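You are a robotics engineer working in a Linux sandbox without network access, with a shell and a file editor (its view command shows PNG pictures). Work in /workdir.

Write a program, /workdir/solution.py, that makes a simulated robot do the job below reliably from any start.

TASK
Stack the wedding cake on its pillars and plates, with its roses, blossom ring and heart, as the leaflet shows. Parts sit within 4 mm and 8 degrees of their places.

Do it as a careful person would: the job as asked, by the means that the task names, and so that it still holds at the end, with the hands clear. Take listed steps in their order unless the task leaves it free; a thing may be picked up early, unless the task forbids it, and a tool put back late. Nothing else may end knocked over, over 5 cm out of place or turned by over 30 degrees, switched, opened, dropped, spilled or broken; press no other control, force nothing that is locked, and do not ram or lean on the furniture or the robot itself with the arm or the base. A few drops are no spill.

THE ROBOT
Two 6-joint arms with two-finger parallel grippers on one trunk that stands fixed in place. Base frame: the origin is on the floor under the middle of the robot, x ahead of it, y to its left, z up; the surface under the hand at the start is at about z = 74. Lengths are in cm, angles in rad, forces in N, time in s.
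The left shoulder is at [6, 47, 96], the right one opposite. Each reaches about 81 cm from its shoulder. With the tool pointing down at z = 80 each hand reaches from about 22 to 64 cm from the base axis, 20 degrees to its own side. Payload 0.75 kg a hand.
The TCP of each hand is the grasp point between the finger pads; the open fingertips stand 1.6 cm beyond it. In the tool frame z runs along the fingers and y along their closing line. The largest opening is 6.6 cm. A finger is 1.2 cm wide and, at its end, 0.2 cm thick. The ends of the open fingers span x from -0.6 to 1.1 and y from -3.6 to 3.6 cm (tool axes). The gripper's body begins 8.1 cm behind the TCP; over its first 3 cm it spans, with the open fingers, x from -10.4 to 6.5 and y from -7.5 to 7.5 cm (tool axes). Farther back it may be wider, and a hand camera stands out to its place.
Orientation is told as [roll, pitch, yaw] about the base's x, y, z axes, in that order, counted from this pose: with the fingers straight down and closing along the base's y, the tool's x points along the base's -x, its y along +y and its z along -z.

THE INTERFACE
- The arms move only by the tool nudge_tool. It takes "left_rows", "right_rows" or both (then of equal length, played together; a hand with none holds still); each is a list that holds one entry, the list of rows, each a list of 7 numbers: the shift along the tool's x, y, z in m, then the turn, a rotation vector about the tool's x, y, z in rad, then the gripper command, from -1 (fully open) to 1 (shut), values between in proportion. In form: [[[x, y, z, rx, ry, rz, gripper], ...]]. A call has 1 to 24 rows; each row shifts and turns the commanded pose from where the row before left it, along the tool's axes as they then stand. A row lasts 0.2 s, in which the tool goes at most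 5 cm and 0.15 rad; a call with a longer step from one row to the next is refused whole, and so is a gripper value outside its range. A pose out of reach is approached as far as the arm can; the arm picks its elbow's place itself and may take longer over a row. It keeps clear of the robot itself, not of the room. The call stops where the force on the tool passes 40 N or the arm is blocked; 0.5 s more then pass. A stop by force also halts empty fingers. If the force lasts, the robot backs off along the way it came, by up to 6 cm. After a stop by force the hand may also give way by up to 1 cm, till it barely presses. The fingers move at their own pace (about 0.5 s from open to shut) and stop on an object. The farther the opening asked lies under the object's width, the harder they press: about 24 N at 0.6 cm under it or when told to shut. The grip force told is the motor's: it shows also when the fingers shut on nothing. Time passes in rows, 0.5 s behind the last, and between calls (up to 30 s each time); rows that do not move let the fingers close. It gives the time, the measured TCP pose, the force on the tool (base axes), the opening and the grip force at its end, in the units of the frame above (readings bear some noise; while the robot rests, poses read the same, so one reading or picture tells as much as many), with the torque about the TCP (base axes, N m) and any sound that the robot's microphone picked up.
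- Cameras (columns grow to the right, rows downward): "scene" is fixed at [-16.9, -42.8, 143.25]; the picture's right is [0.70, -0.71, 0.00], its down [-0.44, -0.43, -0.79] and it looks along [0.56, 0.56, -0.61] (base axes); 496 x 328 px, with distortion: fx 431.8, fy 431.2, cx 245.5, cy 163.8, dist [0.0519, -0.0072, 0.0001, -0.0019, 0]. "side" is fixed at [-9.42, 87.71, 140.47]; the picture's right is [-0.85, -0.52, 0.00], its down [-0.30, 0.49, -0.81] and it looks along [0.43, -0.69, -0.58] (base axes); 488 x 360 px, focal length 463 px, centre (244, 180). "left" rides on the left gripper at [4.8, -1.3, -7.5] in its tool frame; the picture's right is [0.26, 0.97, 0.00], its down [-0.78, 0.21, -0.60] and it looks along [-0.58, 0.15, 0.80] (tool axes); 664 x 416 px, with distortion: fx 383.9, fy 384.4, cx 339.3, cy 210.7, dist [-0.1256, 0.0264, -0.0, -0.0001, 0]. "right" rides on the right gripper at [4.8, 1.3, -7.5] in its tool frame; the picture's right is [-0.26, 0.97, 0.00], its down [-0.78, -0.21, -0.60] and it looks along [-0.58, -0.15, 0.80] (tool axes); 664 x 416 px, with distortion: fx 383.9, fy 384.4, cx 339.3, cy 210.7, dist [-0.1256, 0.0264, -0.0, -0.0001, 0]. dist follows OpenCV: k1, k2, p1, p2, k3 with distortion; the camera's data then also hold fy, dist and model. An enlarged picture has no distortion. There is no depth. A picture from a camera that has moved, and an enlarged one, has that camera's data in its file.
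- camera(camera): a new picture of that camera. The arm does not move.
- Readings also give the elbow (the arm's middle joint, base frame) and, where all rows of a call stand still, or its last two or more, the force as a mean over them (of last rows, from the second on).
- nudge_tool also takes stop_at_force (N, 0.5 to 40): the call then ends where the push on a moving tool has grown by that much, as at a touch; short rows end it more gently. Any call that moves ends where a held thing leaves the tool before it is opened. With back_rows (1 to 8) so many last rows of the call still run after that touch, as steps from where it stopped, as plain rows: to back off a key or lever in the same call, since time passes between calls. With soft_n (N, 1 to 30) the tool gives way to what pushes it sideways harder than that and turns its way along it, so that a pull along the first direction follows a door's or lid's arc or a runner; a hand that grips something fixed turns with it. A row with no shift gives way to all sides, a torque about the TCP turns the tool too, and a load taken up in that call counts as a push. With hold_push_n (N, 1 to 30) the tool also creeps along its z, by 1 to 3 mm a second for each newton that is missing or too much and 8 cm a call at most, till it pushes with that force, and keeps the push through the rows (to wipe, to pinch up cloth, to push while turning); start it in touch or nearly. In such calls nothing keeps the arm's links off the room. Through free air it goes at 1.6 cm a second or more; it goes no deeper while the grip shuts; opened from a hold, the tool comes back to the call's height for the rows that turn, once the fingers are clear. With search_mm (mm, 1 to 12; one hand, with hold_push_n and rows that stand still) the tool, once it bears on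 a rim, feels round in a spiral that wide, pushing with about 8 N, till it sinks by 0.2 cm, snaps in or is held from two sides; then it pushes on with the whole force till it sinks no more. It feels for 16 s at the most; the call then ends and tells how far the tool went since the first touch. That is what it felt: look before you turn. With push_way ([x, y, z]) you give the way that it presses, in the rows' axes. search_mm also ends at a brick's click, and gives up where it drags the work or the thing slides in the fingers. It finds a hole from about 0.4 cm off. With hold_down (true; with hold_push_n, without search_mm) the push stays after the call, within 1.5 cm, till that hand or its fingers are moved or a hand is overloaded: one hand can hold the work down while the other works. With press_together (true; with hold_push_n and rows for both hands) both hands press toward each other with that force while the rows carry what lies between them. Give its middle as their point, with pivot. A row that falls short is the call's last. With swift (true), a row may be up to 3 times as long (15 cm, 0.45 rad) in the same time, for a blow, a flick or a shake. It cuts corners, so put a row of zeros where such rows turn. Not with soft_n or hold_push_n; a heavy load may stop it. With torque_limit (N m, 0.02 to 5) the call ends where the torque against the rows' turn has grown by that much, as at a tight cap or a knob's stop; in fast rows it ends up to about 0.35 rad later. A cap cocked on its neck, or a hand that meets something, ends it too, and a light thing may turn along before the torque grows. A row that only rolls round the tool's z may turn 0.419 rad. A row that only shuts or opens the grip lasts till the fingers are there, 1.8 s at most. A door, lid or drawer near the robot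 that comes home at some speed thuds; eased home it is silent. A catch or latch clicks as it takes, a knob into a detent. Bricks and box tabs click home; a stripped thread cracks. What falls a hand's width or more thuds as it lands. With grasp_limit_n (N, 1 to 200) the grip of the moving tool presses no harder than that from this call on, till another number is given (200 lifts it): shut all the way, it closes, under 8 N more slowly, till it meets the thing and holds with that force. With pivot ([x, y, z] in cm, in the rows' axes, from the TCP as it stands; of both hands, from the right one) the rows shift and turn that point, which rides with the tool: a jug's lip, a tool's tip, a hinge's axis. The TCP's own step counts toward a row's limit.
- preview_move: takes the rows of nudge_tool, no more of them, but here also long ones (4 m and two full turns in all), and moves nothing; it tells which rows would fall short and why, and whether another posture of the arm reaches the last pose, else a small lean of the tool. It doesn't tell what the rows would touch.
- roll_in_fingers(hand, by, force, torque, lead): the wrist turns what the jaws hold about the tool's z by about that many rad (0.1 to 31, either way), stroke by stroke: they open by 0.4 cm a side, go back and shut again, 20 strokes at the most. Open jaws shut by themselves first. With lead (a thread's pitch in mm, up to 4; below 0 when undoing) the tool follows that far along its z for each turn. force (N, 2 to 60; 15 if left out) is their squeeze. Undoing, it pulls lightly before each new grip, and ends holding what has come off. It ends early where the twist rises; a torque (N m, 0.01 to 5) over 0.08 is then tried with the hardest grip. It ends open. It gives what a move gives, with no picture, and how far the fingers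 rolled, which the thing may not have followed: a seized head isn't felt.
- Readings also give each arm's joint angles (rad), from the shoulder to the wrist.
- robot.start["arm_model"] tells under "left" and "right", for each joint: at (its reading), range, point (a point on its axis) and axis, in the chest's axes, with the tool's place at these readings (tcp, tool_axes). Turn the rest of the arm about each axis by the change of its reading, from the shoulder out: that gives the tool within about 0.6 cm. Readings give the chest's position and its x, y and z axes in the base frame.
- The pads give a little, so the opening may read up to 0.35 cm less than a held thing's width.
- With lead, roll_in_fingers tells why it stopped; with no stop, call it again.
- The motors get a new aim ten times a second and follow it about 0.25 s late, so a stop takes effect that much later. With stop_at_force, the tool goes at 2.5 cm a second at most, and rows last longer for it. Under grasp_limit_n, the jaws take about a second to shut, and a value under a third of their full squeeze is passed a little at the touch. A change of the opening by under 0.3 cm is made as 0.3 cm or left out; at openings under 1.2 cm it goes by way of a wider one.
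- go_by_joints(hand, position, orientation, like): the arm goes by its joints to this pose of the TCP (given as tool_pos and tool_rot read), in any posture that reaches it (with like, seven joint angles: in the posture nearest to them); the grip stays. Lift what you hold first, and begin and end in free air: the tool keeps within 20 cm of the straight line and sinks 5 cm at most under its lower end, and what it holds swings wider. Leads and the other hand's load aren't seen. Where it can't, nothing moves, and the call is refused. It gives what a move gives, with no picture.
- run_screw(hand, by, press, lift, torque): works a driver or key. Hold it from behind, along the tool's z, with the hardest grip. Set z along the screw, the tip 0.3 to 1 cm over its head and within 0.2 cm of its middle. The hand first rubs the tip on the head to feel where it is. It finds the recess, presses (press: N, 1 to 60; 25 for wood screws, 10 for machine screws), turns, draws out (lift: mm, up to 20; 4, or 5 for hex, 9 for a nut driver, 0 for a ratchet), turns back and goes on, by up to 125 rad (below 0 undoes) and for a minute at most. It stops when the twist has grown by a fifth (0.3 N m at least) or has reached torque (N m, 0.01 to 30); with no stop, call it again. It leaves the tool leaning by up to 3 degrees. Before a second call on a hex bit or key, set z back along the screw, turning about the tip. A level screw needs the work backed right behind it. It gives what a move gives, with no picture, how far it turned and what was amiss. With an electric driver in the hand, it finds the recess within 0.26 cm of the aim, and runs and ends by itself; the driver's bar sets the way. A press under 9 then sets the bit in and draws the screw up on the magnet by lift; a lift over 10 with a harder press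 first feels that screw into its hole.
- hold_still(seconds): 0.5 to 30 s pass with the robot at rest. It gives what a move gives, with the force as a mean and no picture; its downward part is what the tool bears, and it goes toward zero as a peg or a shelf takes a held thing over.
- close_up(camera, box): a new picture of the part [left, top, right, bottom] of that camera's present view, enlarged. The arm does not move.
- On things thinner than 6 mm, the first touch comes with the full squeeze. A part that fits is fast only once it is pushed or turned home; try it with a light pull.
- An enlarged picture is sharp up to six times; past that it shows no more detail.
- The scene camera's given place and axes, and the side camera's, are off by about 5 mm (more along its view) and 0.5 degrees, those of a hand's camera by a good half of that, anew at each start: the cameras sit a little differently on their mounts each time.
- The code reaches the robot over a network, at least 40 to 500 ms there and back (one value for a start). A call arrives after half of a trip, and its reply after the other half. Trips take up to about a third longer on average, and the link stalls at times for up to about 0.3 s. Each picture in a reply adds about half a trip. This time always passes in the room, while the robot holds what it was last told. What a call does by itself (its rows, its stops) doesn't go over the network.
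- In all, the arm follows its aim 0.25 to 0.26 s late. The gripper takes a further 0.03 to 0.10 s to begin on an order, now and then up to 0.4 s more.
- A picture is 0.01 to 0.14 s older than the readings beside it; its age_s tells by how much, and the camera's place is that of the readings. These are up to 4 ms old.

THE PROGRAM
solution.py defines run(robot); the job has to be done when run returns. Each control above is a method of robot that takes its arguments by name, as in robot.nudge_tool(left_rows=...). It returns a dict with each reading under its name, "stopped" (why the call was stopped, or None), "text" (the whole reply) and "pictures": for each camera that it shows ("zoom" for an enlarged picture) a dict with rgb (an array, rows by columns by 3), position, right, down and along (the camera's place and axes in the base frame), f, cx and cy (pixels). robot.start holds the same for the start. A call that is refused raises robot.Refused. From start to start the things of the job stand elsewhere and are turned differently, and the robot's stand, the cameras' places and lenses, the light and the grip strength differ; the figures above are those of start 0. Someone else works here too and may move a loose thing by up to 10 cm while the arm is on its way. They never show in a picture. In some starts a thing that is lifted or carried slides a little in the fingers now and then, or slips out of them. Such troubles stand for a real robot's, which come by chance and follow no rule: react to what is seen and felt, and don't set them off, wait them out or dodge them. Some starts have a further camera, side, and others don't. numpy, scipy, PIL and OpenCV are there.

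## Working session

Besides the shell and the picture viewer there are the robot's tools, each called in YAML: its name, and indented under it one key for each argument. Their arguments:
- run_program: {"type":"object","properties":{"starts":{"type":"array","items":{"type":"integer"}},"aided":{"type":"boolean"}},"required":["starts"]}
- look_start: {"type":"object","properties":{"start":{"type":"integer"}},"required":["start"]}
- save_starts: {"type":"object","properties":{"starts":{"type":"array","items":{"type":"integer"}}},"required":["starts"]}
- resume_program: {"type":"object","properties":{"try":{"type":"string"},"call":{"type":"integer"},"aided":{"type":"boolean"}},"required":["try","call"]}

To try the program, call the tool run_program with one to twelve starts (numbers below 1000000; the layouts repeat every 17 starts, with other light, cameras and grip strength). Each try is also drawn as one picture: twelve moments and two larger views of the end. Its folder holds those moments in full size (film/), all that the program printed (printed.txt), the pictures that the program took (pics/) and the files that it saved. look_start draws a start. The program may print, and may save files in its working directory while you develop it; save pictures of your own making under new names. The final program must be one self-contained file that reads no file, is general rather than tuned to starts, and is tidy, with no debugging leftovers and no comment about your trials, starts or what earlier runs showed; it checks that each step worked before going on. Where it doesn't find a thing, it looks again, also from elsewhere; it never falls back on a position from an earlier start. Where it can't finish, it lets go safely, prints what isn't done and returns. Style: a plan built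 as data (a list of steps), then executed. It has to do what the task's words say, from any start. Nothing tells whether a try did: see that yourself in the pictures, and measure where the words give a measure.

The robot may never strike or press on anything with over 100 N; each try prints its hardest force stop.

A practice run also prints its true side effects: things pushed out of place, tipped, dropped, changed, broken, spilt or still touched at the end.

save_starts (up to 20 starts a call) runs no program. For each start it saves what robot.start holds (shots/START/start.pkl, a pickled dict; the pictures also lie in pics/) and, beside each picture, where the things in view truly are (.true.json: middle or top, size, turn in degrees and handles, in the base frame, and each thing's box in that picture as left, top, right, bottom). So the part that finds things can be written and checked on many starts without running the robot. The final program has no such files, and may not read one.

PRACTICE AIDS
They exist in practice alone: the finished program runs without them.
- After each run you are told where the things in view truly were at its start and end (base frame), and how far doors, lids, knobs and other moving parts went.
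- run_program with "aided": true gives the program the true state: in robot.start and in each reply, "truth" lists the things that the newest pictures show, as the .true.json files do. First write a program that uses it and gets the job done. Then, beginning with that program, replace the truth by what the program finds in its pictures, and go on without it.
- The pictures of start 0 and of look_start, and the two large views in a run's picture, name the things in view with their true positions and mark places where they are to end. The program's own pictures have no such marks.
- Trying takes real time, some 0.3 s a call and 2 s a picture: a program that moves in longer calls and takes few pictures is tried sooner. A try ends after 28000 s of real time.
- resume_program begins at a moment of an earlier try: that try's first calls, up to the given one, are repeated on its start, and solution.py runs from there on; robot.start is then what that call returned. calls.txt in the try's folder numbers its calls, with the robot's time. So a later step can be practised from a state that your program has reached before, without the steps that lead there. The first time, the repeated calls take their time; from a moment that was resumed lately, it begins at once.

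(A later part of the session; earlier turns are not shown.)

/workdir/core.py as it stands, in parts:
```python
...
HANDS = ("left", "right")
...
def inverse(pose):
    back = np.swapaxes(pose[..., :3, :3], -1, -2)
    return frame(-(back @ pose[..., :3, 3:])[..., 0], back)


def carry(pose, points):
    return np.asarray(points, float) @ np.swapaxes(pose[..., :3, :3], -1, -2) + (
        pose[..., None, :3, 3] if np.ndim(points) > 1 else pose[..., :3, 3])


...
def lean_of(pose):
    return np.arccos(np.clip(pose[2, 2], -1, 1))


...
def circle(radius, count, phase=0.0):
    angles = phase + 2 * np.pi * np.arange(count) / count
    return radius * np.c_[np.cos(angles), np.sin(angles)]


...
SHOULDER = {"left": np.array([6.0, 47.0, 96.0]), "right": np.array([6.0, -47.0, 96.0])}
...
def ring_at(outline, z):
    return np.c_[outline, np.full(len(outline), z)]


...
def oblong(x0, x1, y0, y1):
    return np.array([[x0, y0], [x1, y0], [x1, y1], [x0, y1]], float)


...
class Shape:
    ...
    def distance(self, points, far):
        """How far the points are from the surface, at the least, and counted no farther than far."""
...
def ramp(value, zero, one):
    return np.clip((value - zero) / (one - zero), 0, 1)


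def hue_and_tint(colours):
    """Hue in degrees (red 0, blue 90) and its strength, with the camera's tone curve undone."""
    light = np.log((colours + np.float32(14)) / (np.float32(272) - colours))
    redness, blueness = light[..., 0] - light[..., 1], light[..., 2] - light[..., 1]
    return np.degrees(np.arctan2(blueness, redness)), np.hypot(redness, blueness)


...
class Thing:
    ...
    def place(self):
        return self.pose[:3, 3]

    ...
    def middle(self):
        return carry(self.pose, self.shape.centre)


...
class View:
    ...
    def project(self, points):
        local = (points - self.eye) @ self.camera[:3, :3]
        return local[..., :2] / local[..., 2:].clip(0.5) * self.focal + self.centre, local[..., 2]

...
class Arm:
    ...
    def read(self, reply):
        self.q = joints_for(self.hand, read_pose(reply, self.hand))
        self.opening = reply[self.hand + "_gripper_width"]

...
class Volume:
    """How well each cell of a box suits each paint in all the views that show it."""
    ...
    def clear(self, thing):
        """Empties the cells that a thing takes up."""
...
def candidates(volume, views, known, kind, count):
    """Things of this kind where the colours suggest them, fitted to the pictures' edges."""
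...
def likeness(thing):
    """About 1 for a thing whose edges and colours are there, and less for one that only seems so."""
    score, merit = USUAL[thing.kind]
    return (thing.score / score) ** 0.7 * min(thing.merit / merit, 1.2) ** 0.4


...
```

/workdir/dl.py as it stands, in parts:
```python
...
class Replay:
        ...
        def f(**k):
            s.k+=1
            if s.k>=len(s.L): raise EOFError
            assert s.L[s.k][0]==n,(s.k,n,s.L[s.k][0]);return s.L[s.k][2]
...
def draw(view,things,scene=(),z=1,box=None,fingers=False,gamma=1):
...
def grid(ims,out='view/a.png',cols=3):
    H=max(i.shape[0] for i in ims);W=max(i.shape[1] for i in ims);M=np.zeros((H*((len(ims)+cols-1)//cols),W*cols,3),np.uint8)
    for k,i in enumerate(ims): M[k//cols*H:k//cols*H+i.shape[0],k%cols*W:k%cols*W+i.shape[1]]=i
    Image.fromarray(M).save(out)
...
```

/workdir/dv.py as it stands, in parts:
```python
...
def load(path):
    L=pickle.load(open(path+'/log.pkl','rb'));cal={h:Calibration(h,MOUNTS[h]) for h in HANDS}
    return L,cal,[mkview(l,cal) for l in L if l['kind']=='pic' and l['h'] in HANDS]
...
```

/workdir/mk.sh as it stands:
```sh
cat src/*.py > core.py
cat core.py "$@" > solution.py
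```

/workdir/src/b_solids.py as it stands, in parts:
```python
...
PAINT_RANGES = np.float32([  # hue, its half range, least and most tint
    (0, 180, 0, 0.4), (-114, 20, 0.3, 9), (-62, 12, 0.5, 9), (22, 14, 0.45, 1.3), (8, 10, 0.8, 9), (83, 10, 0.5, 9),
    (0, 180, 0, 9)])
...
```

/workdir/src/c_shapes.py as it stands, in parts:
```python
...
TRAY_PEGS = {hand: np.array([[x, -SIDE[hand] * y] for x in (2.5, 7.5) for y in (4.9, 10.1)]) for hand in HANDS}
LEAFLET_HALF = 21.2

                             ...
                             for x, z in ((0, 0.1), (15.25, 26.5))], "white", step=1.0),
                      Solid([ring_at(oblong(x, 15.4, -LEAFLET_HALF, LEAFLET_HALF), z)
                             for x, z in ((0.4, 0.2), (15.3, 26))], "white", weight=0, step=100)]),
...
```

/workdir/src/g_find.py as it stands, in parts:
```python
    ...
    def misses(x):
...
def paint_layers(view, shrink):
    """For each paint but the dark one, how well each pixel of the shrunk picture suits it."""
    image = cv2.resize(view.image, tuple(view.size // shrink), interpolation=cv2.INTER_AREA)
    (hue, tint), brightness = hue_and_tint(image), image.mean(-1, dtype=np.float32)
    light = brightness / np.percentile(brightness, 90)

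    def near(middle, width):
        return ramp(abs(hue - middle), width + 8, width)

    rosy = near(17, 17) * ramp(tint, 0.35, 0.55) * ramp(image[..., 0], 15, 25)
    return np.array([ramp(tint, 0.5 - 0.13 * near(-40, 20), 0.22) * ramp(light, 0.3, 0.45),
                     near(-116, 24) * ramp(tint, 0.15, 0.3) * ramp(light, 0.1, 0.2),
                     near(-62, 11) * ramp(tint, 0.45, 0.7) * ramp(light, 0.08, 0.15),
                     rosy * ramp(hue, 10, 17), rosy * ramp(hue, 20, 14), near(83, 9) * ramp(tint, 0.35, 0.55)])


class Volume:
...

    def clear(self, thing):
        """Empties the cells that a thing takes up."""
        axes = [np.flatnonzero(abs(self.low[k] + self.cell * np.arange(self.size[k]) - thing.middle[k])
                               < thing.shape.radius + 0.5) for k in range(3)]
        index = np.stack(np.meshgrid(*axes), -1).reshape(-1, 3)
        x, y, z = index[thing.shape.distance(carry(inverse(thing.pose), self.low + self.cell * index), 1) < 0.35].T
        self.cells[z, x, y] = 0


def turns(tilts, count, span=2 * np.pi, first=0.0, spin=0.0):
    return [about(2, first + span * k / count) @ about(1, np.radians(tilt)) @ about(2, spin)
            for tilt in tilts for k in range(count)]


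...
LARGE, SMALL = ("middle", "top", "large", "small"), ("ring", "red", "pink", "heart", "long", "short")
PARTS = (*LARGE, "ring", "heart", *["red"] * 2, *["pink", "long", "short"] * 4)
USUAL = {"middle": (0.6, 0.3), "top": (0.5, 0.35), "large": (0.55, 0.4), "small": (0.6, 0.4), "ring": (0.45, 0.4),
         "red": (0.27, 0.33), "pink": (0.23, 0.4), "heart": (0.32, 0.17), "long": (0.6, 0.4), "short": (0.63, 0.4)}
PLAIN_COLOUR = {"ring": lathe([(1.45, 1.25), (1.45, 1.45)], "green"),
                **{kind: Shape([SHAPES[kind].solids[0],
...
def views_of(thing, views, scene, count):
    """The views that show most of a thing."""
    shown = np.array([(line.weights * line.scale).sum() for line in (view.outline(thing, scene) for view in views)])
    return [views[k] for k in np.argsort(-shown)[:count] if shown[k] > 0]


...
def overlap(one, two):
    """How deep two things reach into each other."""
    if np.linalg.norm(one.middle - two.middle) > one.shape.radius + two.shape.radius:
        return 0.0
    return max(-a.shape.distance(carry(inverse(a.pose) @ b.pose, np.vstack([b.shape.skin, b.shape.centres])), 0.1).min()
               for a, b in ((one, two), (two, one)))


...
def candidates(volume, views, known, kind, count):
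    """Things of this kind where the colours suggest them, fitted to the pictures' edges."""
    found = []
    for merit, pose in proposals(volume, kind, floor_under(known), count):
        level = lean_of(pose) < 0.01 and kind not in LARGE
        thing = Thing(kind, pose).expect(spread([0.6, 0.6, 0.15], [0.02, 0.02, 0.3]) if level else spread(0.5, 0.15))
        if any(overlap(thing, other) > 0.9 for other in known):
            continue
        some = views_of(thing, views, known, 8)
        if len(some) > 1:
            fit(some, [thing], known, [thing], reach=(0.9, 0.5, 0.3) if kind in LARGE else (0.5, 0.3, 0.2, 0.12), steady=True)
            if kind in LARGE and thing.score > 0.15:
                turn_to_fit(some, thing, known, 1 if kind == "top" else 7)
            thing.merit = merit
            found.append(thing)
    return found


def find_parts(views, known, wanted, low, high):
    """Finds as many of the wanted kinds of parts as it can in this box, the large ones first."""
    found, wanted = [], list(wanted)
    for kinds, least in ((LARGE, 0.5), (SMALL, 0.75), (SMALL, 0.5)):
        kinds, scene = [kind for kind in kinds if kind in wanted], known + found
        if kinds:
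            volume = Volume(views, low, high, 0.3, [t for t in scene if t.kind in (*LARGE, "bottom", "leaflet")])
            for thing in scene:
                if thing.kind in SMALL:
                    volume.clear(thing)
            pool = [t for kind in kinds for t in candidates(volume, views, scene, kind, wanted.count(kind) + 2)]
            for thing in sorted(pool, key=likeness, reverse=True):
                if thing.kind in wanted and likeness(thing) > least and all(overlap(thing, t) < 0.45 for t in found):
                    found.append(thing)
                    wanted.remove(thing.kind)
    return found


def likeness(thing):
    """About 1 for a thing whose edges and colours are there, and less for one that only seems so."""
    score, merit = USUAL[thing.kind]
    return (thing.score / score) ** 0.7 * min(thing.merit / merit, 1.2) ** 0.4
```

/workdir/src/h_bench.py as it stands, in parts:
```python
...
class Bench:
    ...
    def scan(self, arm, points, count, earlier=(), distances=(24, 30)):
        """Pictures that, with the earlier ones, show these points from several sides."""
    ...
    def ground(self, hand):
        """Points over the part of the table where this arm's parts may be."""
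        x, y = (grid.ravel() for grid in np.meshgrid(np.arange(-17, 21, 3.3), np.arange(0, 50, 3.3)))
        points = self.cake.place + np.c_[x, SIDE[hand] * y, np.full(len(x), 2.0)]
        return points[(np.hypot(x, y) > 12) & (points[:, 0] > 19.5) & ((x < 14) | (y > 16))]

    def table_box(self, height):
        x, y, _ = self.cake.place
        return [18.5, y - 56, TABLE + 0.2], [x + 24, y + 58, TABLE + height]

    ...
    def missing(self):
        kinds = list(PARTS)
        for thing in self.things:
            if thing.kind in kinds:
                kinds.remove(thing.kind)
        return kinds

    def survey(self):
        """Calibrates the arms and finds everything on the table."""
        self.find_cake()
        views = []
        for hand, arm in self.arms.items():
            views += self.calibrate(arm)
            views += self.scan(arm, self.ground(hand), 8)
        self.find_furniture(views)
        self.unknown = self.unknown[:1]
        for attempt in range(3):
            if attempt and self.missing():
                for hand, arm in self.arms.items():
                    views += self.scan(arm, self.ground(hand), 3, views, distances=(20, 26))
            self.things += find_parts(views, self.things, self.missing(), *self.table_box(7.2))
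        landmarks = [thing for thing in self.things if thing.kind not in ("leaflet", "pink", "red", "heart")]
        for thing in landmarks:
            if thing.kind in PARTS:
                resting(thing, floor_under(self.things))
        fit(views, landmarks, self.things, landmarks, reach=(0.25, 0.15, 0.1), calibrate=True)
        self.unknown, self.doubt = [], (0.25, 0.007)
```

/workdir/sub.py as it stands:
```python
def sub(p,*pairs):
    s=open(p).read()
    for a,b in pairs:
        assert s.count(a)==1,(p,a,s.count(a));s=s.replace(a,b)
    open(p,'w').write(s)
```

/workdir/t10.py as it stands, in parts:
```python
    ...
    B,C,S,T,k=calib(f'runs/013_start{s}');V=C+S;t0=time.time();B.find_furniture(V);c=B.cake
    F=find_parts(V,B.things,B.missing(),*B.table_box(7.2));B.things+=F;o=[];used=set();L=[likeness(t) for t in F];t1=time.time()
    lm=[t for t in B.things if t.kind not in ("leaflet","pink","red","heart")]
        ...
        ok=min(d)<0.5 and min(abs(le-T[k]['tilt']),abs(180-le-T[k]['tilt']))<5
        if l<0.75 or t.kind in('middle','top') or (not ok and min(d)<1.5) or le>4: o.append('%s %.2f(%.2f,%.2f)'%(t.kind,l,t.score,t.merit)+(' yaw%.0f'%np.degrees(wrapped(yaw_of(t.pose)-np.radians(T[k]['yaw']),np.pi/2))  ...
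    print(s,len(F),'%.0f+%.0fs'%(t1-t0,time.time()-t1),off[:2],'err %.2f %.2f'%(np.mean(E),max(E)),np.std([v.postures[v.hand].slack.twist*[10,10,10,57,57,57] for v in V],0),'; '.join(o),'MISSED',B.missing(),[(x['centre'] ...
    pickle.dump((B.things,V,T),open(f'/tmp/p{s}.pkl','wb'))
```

```bash
cd /workdir; python3 - <<'EOF'
from sub import sub
sub('src/g_find.py',('''    rosy = near(17, 17) * ramp(tint, 0.35, 0.55) * ramp(image[..., 0], 15, 25)
''','''    rosy = near(18, 17) * ramp(tint, 0.35, 0.55) * ramp(image[..., 0], 15, 25)
'''),('''rosy * ramp(hue, 10, 17), rosy * ramp(hue, 20, 14), near(83, 9) * ramp(tint, 0.35, 0.55)])''','''rosy * ramp(image[..., 1], 12, 26), rosy * ramp(image[..., 1], 38, 22),
                     near(83, 9) * ramp(tint, 0.35, 0.55)])'''),('wanted.count(kind) + 2)','wanted.count(kind) + extra)'),
('for kinds, least in ((LARGE, 0.5), (SMALL, 0.75), (SMALL, 0.5)):','for kinds, extra, least in ((LARGE, 2, 0.7), (LARGE, 4, 0.5), (SMALL, 2, 0.8), (SMALL, 5, 0.55)):'),
('all(overlap(thing, t) < 0.45 for t in found)','all(overlap(thing, t) < 0.6 for t in found)'),
('''"middle": (0.6, 0.3), "top": (0.5, 0.35)''','''"middle": (0.68, 0.45), "top": (0.58, 0.5)'''),('"ring": (0.45, 0.4)','"ring": (0.62, 0.4)'),('"red": (0.27, 0.33)','"red": (0.27, 0.4)'))
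sub('src/b_solids.py',('(22, 14, 0.45, 1.3), (8, 10, 0.8, 9)','(23, 14, 0.45, 1.3), (10, 10, 0.8, 9)'))
EOF
sh mk.sh; sed -i "s/if l<0.75 or t.kind in('middle','top') or/if l<0.8 or/" t10.py
python3 t10.py 1 4 5 6 9 > /tmp/a.txt & python3 t10.py 10 12 13 15 16 > /tmp/b.txt; wait; cat /tmp/a.txt /tmp/b.txt
```

```text
1 18 24+3s [ 0.17 -0.07] err 0.15 0.24 [0.73 0.67 0.33 0.09 0.1  0.07] ring 1.05(0.56,0.48) lean5 [27.4 39.  75.4]; heart 1.01(0.29,0.22) lean88 [42.5 -5.5 75.5]; short 0.82(0.51,0.44) lean88 d0.15/90; short 0.79(0.56,0.29) lean1 d0.12/0 MISSED ['red', 'red'] [([28.5, 32.9, 76.6], 0), ([30.0, -1.3, 76.6], 0)]
4 18 26+4s [-0.02  0.15] err 0.17 0.27 [0.92 1.66 1.11 0.12 0.12 0.07] long 1.05(0.58,0.53) lean90 d0.07/90 MISSED ['red', 'red'] [([35.0, 36.6, 76.4], 0), ([24.6, 26.3, 76.6], 0), ([24.5, -5.8, 76.6], 0)]
5 18 24+3s [-0.05  0.53] err 0.27 0.45 [0.91 0.93 0.71 0.16 0.12 0.12] short 1.01(0.58,0.46) lean89 d0.20/90; ring 0.91(0.62,0.39) lean5 [25.  35.7 75.5]; pink 0.81(0.18,0.34) lean54 d0.45/56 MISSED ['red', 'red'] [([25.2, 29.3, 76.6], 0), ([25.0, -6.3, 76.6], 0)]
6 18 24+3s [-0.77  0.74] err 0.33 0.56 [1.02 1.02 0.83 0.13 0.11 0.1 ] middle 1.01(0.72,0.46) yaw-1 lean0 d0.56/0 MISSED ['red', 'red'] [([28.9, 33.1, 76.4], 0), ([25.0, 26.3, 76.6], 0), ([25.0, -6.3, 76.6], 0)]
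9 18 25+3s [ 0.92 -0.38] err 0.13 0.19 [0.84 0.77 0.9  0.13 0.11 0.07] short 1.04(0.66,0.52) lean73 d0.07/73; short 0.62(0.30,0.43) lean68 [57.6 32.3 75.7] MISSED ['red', 'red'] [([30.0, 31.3, 76.6], 0), ([29.8, -1.4, 76.6], 0)]
10 18 29+3s [-0.37 -0.12] err 0.18 0.30 [0.66 0.54 0.61 0.13 0.09 0.06] middle 0.92(0.65,0.37) yaw-0 lean6 d0.22/6; pink 0.83(0.20,0.32) lean57 d0.08/56 MISSED ['red', 'red'] [([40.2, 23.6, 76.6], 0), ([30.0, -11.3, 76.6], 0)]
12 18 37+3s [0.07 0.17] err 0.14 0.26 [1.28 1.53 0.58 0.14 0.11 0.05] middle 0.86(0.66,0.35) yaw-0 lean7 d0.22/7; short 0.98(0.57,0.46) lean91 d0.07/90; heart 0.88(0.24,0.21) lean100 [40.2 65.7 74.7] MISSED ['red', 'red'] [([23.4, 35.9, 76.6], 0), ([25.0, 3.7, 76.6], 0)]
13 18 25+3s [-0.09 -0.42] err 0.20 0.37 [0.94 1.63 0.89 0.16 0.09 0.08] long 1.10(0.62,0.43) lean89 d0.23/90 MISSED ['red', 'red'] [([40.8, 22.5, 76.4], 0), ([28.9, 21.4, 76.6], 0), ([30.0, -11.3, 76.6], 0)]
15 18 26+4s [-0.41 -0.17] err 0.15 0.41 [0.91 1.   0.53 0.08 0.07 0.06] middle 0.85(0.67,0.32) yaw0 lean5 d0.17/5; pink 0.77(0.18,0.33) lean0 d0.22/0; short 0.65(0.39,0.38) lean47 d0.41/58; short 0.56(0.24,0.50) lean32 [ 52.9 -19.7  76.6] MISSED ['red', 'red'] [([36.0, 24.1, 76.6], 0), ([24.9, -11.1, 76.6], 0)]
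16 18 29+3s [-0.17 -0.4 ] err 0.16 0.59 [0.81 0.8  0.9  0.08 0.08 0.07] pink 1.05(0.29,0.30) lean0 d0.59/0; pink 0.85(0.19,0.39) lean55 d0.20/56 MISSED ['red', 'red'] [([35.7, 34.1, 76.4], 0), ([30.0, 26.3, 76.6], 0), ([30.2, -6.3, 76.6], 0)]
```

```bash
cd /workdir; python3 - <<'EOF'
from sub import sub
sub('src/g_find.py',('''    image = cv2.resize(view.image, tuple(view.size // shrink), interpolation=cv2.INTER_AREA)
    (hue, tint), brightness = hue_and_tint(image), image.mean(-1, dtype=np.float32)''','''    image = np.float32(cv2.resize(view.image, tuple(view.size // shrink), interpolation=cv2.INTER_AREA))
    (hue, tint), brightness = hue_and_tint(image), image.mean(-1)'''))
EOF
sh mk.sh
python3 t10.py 1 4 5 6 9 > /tmp/a.txt & python3 t10.py 10 12 13 15 16 > /tmp/b.txt; wait; cat /tmp/a.txt /tmp/b.txt; cat > t13.py <<'EOF'
from dl import *
ims=[]
for s,p in ((9,[57.6,32.3,75.7]),(15,[52.9,-19.7,76.6]),(12,[40.2,65.7,74.7]),(1,[42.5,-5.5,75.5])):
    things,V,T=pickle.load(open(f'/tmp/p{s}.pkl','rb'));c=things[0];off=np.array(T[0]['centre'])-c.place;off[2]=0
    t=min(things,key=lambda t:np.linalg.norm(t.middle+off-p))
    for v in views_of(t,V,things,6):
        q,d=v.project(t.middle[None]);r=7*v.focal/d[0];q=q[0]
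        ims.append(draw(v,[t,things[3]],things,z=130/r,box=[q[0]-r,q[1]-r,q[0]+r,q[1]+r]))
    ims+=[np.zeros((9,9,3),np.uint8)]*(-len(ims)%6)
grid(ims,cols=6)
EOF
python3 t13.py
```

```text
1 20 24+3s [ 0.17 -0.07] err 0.15 0.24 [0.72 0.68 0.32 0.09 0.1  0.07] ring 1.05(0.60,0.48) lean5 [27.4 39.  75.4]; heart 1.01(0.29,0.22) lean88 [42.5 -5.5 75.5]; short 0.82(0.51,0.44) lean88 d0.15/90; short 0.79(0.56,0.29) lean1 d0.12/0 MISSED [] []
4 20 32+5s [-0.02  0.15] err 0.16 0.27 [0.92 1.66 1.1  0.12 0.12 0.07] long 1.05(0.58,0.53) lean90 d0.07/90; pink 0.80(0.20,0.30) lean0 d0.22/0 MISSED [] []
5 20 24+3s [-0.05  0.53] err 0.28 0.45 [0.91 0.93 0.71 0.16 0.11 0.12] short 1.01(0.58,0.46) lean89 d0.20/90; ring 0.91(0.65,0.39) lean5 [25.  35.7 75.5]; pink 0.81(0.18,0.34) lean54 d0.45/56 MISSED [] []
6 20 22+3s [-0.77  0.74] err 0.33 0.56 [1.02 1.02 0.83 0.13 0.11 0.1 ] middle 1.01(0.72,0.46) yaw-1 lean0 d0.56/0 MISSED [] []
9 20 21+2s [ 0.92 -0.38] err 0.14 0.20 [0.84 0.77 0.9  0.13 0.11 0.07] short 1.04(0.66,0.52) lean73 d0.07/73; short 0.62(0.30,0.43) lean68 [57.6 32.3 75.7] MISSED [] []
10 20 33+4s [-0.37 -0.12] err 0.18 0.30 [0.66 0.54 0.61 0.13 0.09 0.06] middle 0.92(0.65,0.37) yaw-0 lean6 d0.22/6; pink 0.82(0.20,0.31) lean57 d0.08/56; red 0.80(0.19,0.40) lean1 d0.26/0; red 0.76(0.21,0.31) lean0 d0.26/0 MISSED [] []
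12 20 39+3s [0.07 0.17] err 0.14 0.26 [1.28 1.53 0.58 0.14 0.11 0.05] middle 0.86(0.66,0.35) yaw-0 lean7 d0.22/7; short 0.98(0.57,0.46) lean91 d0.07/90; heart 0.88(0.24,0.21) lean100 [40.2 65.7 74.7] MISSED [] []
13 20 26+3s [-0.09 -0.42] err 0.22 0.37 [0.94 1.63 0.89 0.16 0.09 0.08] long 1.10(0.62,0.43) lean89 d0.23/90 MISSED [] []
15 19 26+3s [-0.41 -0.17] err 0.15 0.41 [0.91 1.   0.53 0.08 0.07 0.06] middle 0.85(0.67,0.32) yaw0 lean5 d0.17/5; pink 0.77(0.18,0.33) lean0 d0.22/0; short 0.65(0.39,0.38) lean47 d0.41/58; short 0.56(0.24,0.50) lean32 [ 52.9 -19.7  76.6] MISSED ['red'] [([36.0, 24.1, 76.6], 0)]
16 20 27+3s [-0.17 -0.4 ] err 0.16 0.59 [0.81 0.8  0.9  0.08 0.08 0.07] pink 1.05(0.29,0.30) lean0 d0.59/0; pink 0.73(0.15,0.38) lean0 d0.12/0 MISSED [] [([34.0, -9.8, 75.8], 56)]
```

View /workdir/view/a.png

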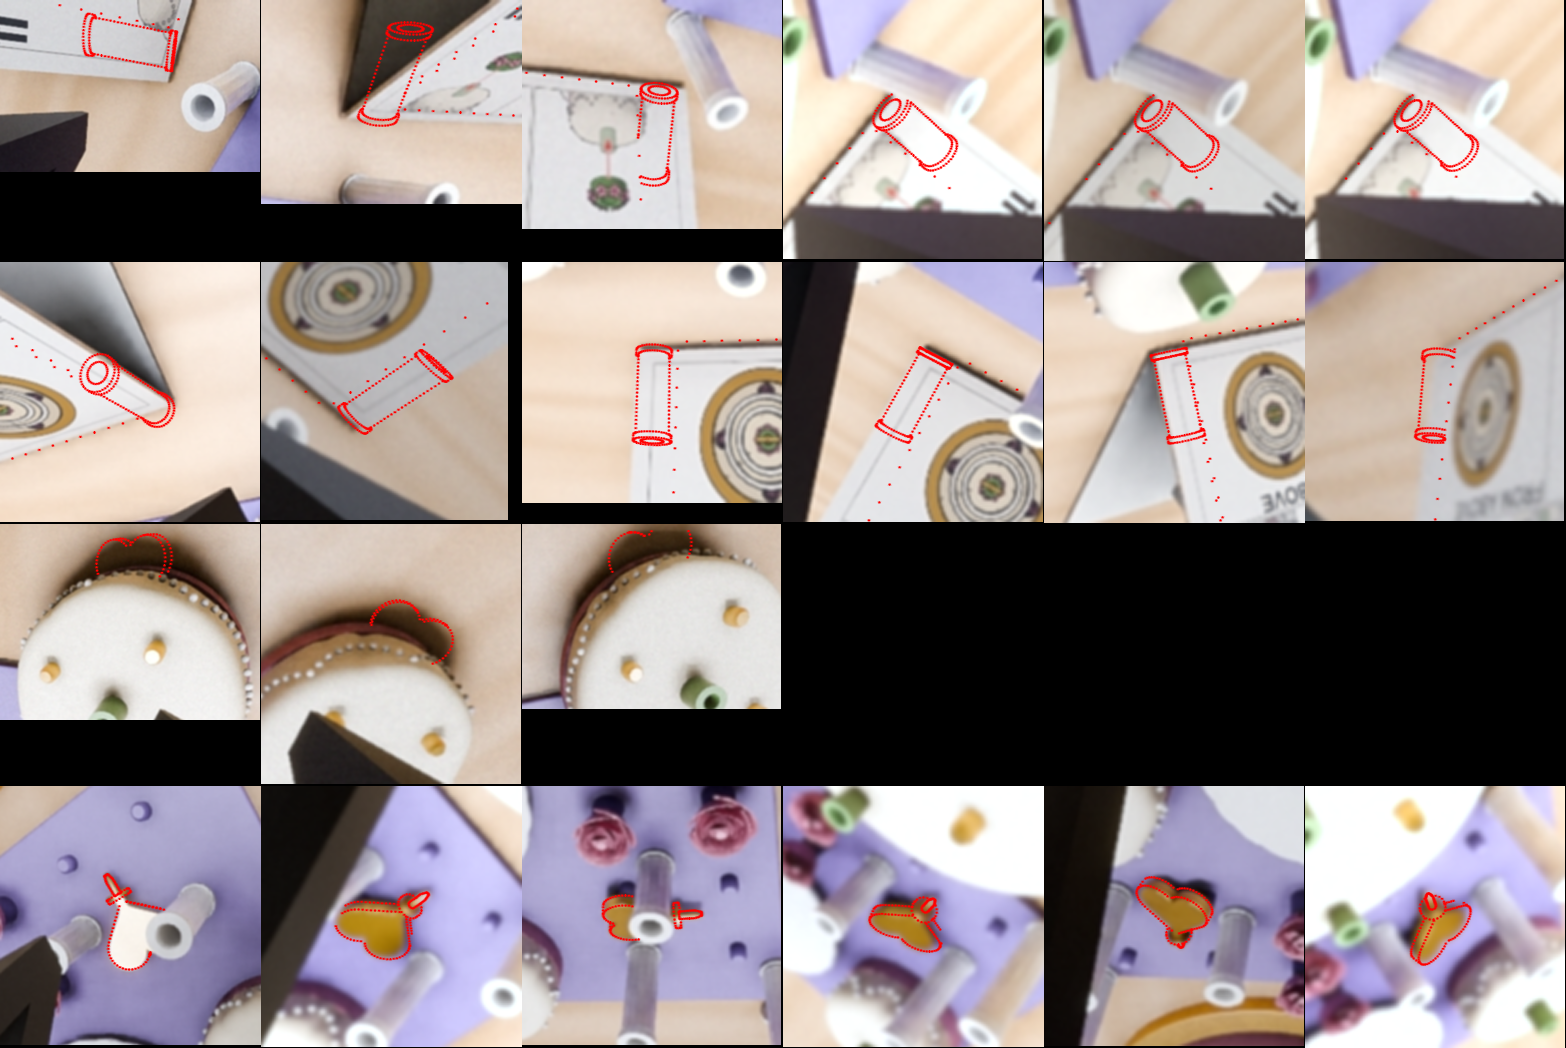

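```bash
cd /workdir; python3 - <<'EOF'
from sub import sub
sub('src/c_shapes.py',('LEAFLET_HALF = 21.2','LEAFLET_HALF = 22.2'),('oblong(x, 15.4, -LEAFLET_HALF, LEAFLET_HALF)','oblong(x, 15.4, -LEAFLET_HALF - 1.5, LEAFLET_HALF + 1.5)'))
sub('src/g_find.py',('ramp(light, 0.08, 0.15)','ramp(light, 0.13, 0.22)'),
('''    return (thing.score / score) ** 0.7 * min(thing.merit / merit, 1.2) ** 0.4''','''    return (thing.score / score) ** (1.2 * score) * min(thing.merit / merit, 1.2) ** (1 - score)'''),
('''            thing.merit = merit
''','''            thing.merit = merit * min(len(some) / 5, 1)
'''),
('''    if np.linalg.norm(one.middle - two.middle) > one.shape.radius + two.shape.radius:
        return 0.0
    return max(-a.shape.distance(carry(inverse(a.pose) @ b.pose, np.vstack([b.shape.skin, b.shape.centres])), 0.1).min()
               for a, b in ((one, two), (two, one)))''','''    apart = np.linalg.norm(one.middle - two.middle)
    if apart > one.shape.radius + two.shape.radius:
        return 0.0
    depths = [-a.shape.distance(carry(inverse(a.pose) @ b.pose, np.vstack([b.shape.skin, b.shape.centres])), 0.1).min()
              for a, b in ((one, two), (two, one))]
    return max(2.2 - apart, *depths)'''),('"heart": (0.32, 0.17)','"heart": (0.34, 0.2)'))
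EOF
sh mk.sh; sed -i "s/'err %.2f %.2f'%(np.mean(E),max(E)),np.std.*,0),'; '/'err %.2f %.2f'%(np.mean(E),max(E)),'leaf %.2f'%B.things[3].score,'; '/" t10.py
python3 t10.py 1 4 5 6 9 > /tmp/a.txt & python3 t10.py 10 12 13 15 16 > /tmp/b.txt; wait; cat /tmp/a.txt /tmp/b.txt
```

```text
1 20 23+3s [ 0.17 -0.07] err 0.15 0.24 leaf 0.53 ring 1.04(0.60,0.48) lean5 [27.4 39.  75.4]; heart 1.00(0.29,0.22) lean88 [42.5 -5.5 75.5]; short 0.81(0.51,0.43) lean88 d0.15/90; short 0.79(0.56,0.29) lean1 d0.12/0 MISSED [] []
4 20 29+3s [-0.02  0.15] err 0.16 0.27 leaf 0.49 long 1.05(0.58,0.53) lean90 d0.07/90; red 0.80(0.26,0.30) lean0 d0.10/0; pink 0.77(0.20,0.30) lean0 d0.22/0 MISSED [] []
5 20 19+3s [-0.05  0.53] err 0.28 0.45 leaf 0.44 short 1.00(0.58,0.46) lean89 d0.20/90; ring 0.91(0.65,0.39) lean5 [25.  35.7 75.5]; pink 0.84(0.18,0.34) lean54 d0.45/56 MISSED [] []
6 20 22+2s [-0.77  0.74] err 0.32 0.56 leaf 0.41 middle 1.01(0.72,0.46) yaw-1 lean0 d0.56/0 MISSED [] []
9 20 21+2s [ 0.92 -0.38] err 0.14 0.20 leaf 0.46 short 1.03(0.66,0.52) lean73 d0.07/73; heart 0.77(0.37,0.13) lean1 [29.9 -6.7 77.5] MISSED [] []
10 20 29+3s [-0.37 -0.12] err 0.19 0.30 leaf 0.48 middle 0.93(0.65,0.37) yaw-0 lean6 d0.22/6; pink 0.79(0.20,0.31) lean57 d0.09/56; red 0.77(0.21,0.31) lean0 d0.26/0 MISSED [] []
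12 20 36+3s [0.07 0.17] err 0.14 0.26 leaf 0.50 middle 0.87(0.65,0.35) yaw-0 lean7 d0.22/7; short 0.97(0.57,0.46) lean91 d0.07/90; heart 0.72(0.12,0.23) lean1 [40.8 68.2 76.5] MISSED [] []
13 20 23+3s [-0.09 -0.42] err 0.22 0.37 leaf 0.42 long 1.09(0.61,0.43) lean89 d0.23/90 MISSED [] []
15 18 22+2s [-0.41 -0.17] err 0.13 0.23 leaf 0.48 middle 0.87(0.67,0.32) yaw0 lean5 d0.17/5; short 0.80(0.60,0.24) lean0 [ 34.5 -15.5  77.1] MISSED ['red', 'short'] [([36.0, 24.1, 76.6], 0), ([47.5, 19.9, 76.0], 58)]
16 20 24+2s [-0.17 -0.4 ] err 0.14 0.28 leaf 0.51 pink 0.78(0.15,0.34) lean52 d0.28/56 MISSED [] []
```

```bash
cd /workdir; cat > t15.py <<'EOF'
from dl import *
for s,kinds in((15,('red','short')),(12,('heart',)),(9,('heart',))):
    things,V,T=pickle.load(open(f'/tmp/p{s}.pkl','rb'));c=things[0];off=np.array(T[0]['centre'])-c.place;off[2]=0
    things=[t for t in things if t.kind!='heart']
    vol=Volume(V,[18.5,c.place[1]-56,74.2],[c.place[0]+24,c.place[1]+58,81.2],0.3,[t for t in things if t.kind in(*LARGE,'bottom','leaflet')])
    for t in things:
        if t.kind in SMALL: vol.clear(t)
    for kind in kinds:
        for t in sorted(candidates(vol,V,things,kind,6),key=likeness,reverse=True)[:5]:
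            o=max(things,key=lambda u:overlap(t,u));print(s,kind,'%.2f(%.2f,%.2f)'%(likeness(t),t.score,t.merit),(t.middle+off).round(1),int(np.degrees(lean_of(t.pose))),o.kind,round(overlap(t,o),2))
    if s==15: print([(x['name'][:5],x['centre']) for x in T if x['centre'][1]>15]);print([(t.kind,(t.middle+off).round(1).tolist()) for t in things if t.place[1]>15])
EOF
python3 t15.py
```

```text
15 red 0.51(0.15,0.21) [36.  24.1 76.5] 0 bottom 0.0
15 red 0.38(0.17,0.13) [36.8 22.8 75.9] 51 short 0.05
15 red 0.33(0.13,0.12) [36.1 22.8 76.9] 107 short 0.7
15 red 0.28(0.05,0.15) [36.6 23.9 76.7] 108 bottom 0.0
15 red 0.26(0.04,0.14) [35.2 23.8 76.9] 102 bottom 0.0
15 short 0.50(0.31,0.25) [48.  20.1 75.3] 79 leaflet 0.56
15 short 0.48(0.24,0.37) [47.1 20.5 76.5] 38 bottom 0.0
15 short 0.43(0.23,0.34) [48.1 18.6 75.9] 70 bottom 0.0
15 short 0.42(0.25,0.27) [47.3 20.9 75.7] 66 left tray 0.23
15 short 0.40(0.23,0.27) [46.8 19.9 75.1] 93 left tray 0.34
[('pink ', [30.6, 21.3, 76.4]), ('pink ', [30.6, 26.5, 76.4]), ('red s', [36.0, 24.1, 76.6]), ('long ', [38.9, 21.7, 77.9]), ('long ', [40.8, 26.5, 77.9]), ('middl', [48.4, 40.1, 77.7]), ('short', [35.8, 21.3, 77.1]), ('short', [47.5, 19.9, 76.0])]
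[('left tray', [33.0, 31.9, 75.0]), ('small', [29.8, 38.1, 76.6]), ('middle', [48.5, 40.2, 77.8]), ('long', [40.8, 26.6, 78.0]), ('long', [38.9, 21.8, 78.0]), ('pink', [30.7, 21.5, 76.3]), ('ring', [24.0, 27.4, 75.4]), ('short', [35.8, 21.3, 77.2]), ('pink', [30.7, 26.7, 76.4])]
12 heart 0.74(0.38,0.12) [25.  -1.6 77.5] 1 right tray 0.13
12 heart 0.71(0.12,0.23) [40.8 68.1 76.4] 0 bottom 0.0
12 heart 0.64(0.15,0.17) [39.4 67.9 76.4] 1 bottom 0.0
12 heart 0.58(0.22,0.11) [39.5 68.1 74.2] 92 bottom 0.0
12 heart 0.56(0.12,0.15) [38.4 66.5 74.2] 98 middle 0.23
9 heart 0.88(0.38,0.16) [29.9 -6.7 77.5] 0 right tray 0.18
```

```bash
cd /workdir; python3 - <<'EOF'
from sub import sub
s=open('src/g_find.py').read()
a=s.index("    def clear(self, thing)");b=s.index("def turns(")
s=s[:a].rstrip()+"\n\n\n"+s[b:]
a=s.index("def find_parts")
s=s[:a]+'''def likeness(thing):
    """About 1 for a thing whose edges and colours are there, and less for one that only seems so."""
    score, merit, trust = USUAL[thing.kind]
    return (thing.score / score) ** trust * min(thing.merit / merit, 1.2) ** (1.1 - trust)


def find_parts(views, known, wanted, box, least):
    """Finds what it can of the wanted kinds of parts in a box, the large ones first; and the near misses."""
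    found, doubtful, wanted = [], [], list(wanted)
    for kinds, extra, needed in ((LARGE, 2, 0.8), (LARGE, 4, least), (SMALL, 2, 0.85), (SMALL, 5, least)):
        kinds, scene = [kind for kind in kinds if kind in wanted], known + found
        if kinds:
            volume = Volume(views, *box, 0.3, [thing for thing in scene if "tray" not in thing.kind])
            pool = [t for kind in kinds for t in candidates(volume, views, scene, kind, wanted.count(kind) + extra)]
            for thing in sorted(pool, key=likeness, reverse=True):
                if thing.kind in wanted and all(overlap(thing, other) < 0.6 for other in found):
                    if likeness(thing) > needed:
                        found.append(thing)
                        wanted.remove(thing.kind)
                    elif likeness(thing) > 0.35 and all(overlap(thing, other) < 0.3 for other in doubtful):
                        doubtful.append(thing)
    return found, [thing for thing in doubtful if thing.kind in wanted][:len(wanted) + 1]
'''
a=s.index("USUAL = {");b=s.index("PLAIN_COLOUR = {")
s=s[:a]+'''USUAL = {  # the edge score and the colour merit of a true find, and how far the edges are trusted
    "middle": (0.68, 0.45, 0.8), "top": (0.58, 0.5, 0.8), "large": (0.58, 0.4, 0.8), "small": (0.6, 0.4, 0.8),
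    "ring": (0.6, 0.4, 0.7), "red": (0.25, 0.36, 0.4), "pink": (0.22, 0.38, 0.4), "heart": (0.34, 0.18, 0.85),
    "long": (0.6, 0.4, 0.85), "short": (0.62, 0.4, 0.85)}
'''+s[b:]
open('src/g_find.py','w').write(s)
s=open('src/h_bench.py').read()
a=s.index("        for attempt in range(3):");b=s.index("        landmarks =")
s=s[:a]+'''        self.gather(views, self.table_box(7.2), {hand: self.ground(hand) for hand in HANDS})
'''+s[b:]
a=s.index("    def survey(self)")
s=s[:a]+'''    def nearest_arm(self, place):
        return min(self.arms.values(), key=lambda arm: np.linalg.norm(place - SHOULDER[arm.hand]))

    def gather(self, views, box, grounds):
        """Finds the missing parts in the views, and adds closer views and ones from elsewhere as long as it has to."""
        for least in (0.78, 0.7, 0.55):
            found, doubtful = find_parts(views, self.things, self.missing(), box, least)
            self.things += found
            if not self.missing() or least < 0.6:
                return
            for thing in doubtful:
                points = thing.middle + ring_at(circle(1.2, 4), 1.2)
                views += self.scan(self.nearest_arm(thing.place), points, 3, distances=(17, 21))
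            for hand, points in grounds.items() if len(doubtful) < len(self.missing()) or least < 0.75 else ():
                views += self.scan(self.arms[hand], points, 3, views, distances=(20, 26))

'''+s[a:]
open('src/h_bench.py','w').write(s)
sub('t10.py',("F=find_parts(V,B.things,B.missing(),*B.table_box(7.2));","F,D=find_parts(V,B.things,B.missing(),B.table_box(7.2),0.6);"),("'MISSED',","'MISSED',[(t.kind,round(likeness(t),2),t.middle+off) for t in D],"))
EOF
sh mk.sh
python3 t10.py 1 4 5 6 9 > /tmp/a.txt & python3 t10.py 10 12 13 15 16 > /tmp/b.txt; wait; cat /tmp/a.txt /tmp/b.txt
```

```text
1 20 22+3s [ 0.17 -0.07] err 0.15 0.25 leaf 0.53 ring 1.07(0.60,0.48) lean5 [27.4 39.  75.4]; heart 0.93(0.29,0.22) lean88 [42.5 -5.5 75.5]; short 0.85(0.51,0.46) lean88 d0.15/90 MISSED [] [] []
4 20 26+4s [-0.02  0.15] err 0.16 0.27 leaf 0.49 long 1.02(0.58,0.53) lean90 d0.07/90 MISSED [] [] []
5 20 21+2s [-0.05  0.53] err 0.28 0.45 leaf 0.44 short 0.99(0.58,0.46) lean89 d0.20/90; ring 0.94(0.66,0.39) lean5 [25.  35.7 75.5]; pink 0.87(0.18,0.34) lean54 d0.45/56 MISSED [] [] []
6 20 19+2s [-0.77  0.74] err 0.32 0.56 leaf 0.41 middle 1.01(0.72,0.46) yaw-1 lean0 d0.56/0 MISSED [] [] []
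9 20 20+2s [ 0.92 -0.38] err 0.14 0.20 leaf 0.46 short 1.02(0.66,0.52) lean73 d0.07/73 MISSED [] [] []
10 20 27+3s [-0.37 -0.12] err 0.19 0.30 leaf 0.48 middle 0.93(0.65,0.37) yaw-0 lean6 d0.22/6; pink 0.84(0.20,0.31) lean57 d0.09/56 MISSED [] [] []
12 20 31+3s [0.07 0.17] err 0.14 0.26 leaf 0.50 middle 0.88(0.65,0.35) yaw-0 lean7 d0.22/7; short 0.96(0.57,0.46) lean91 d0.07/90 MISSED [] [] []
13 20 21+2s [-0.09 -0.42] err 0.22 0.37 leaf 0.42 long 1.09(0.62,0.42) lean89 d0.23/90 MISSED [] [] []
15 20 23+3s [-0.41 -0.17] err 0.14 0.41 leaf 0.48 middle 0.87(0.67,0.32) yaw0 lean5 d0.17/5; red 0.80(0.15,0.35) lean0 d0.02/0; short 0.60(0.39,0.37) lean47 d0.41/58 MISSED [] [] []
16 20 24+3s [-0.17 -0.4 ] err 0.14 0.28 leaf 0.51 pink 0.79(0.15,0.34) lean52 d0.28/56 MISSED [] [] []
```

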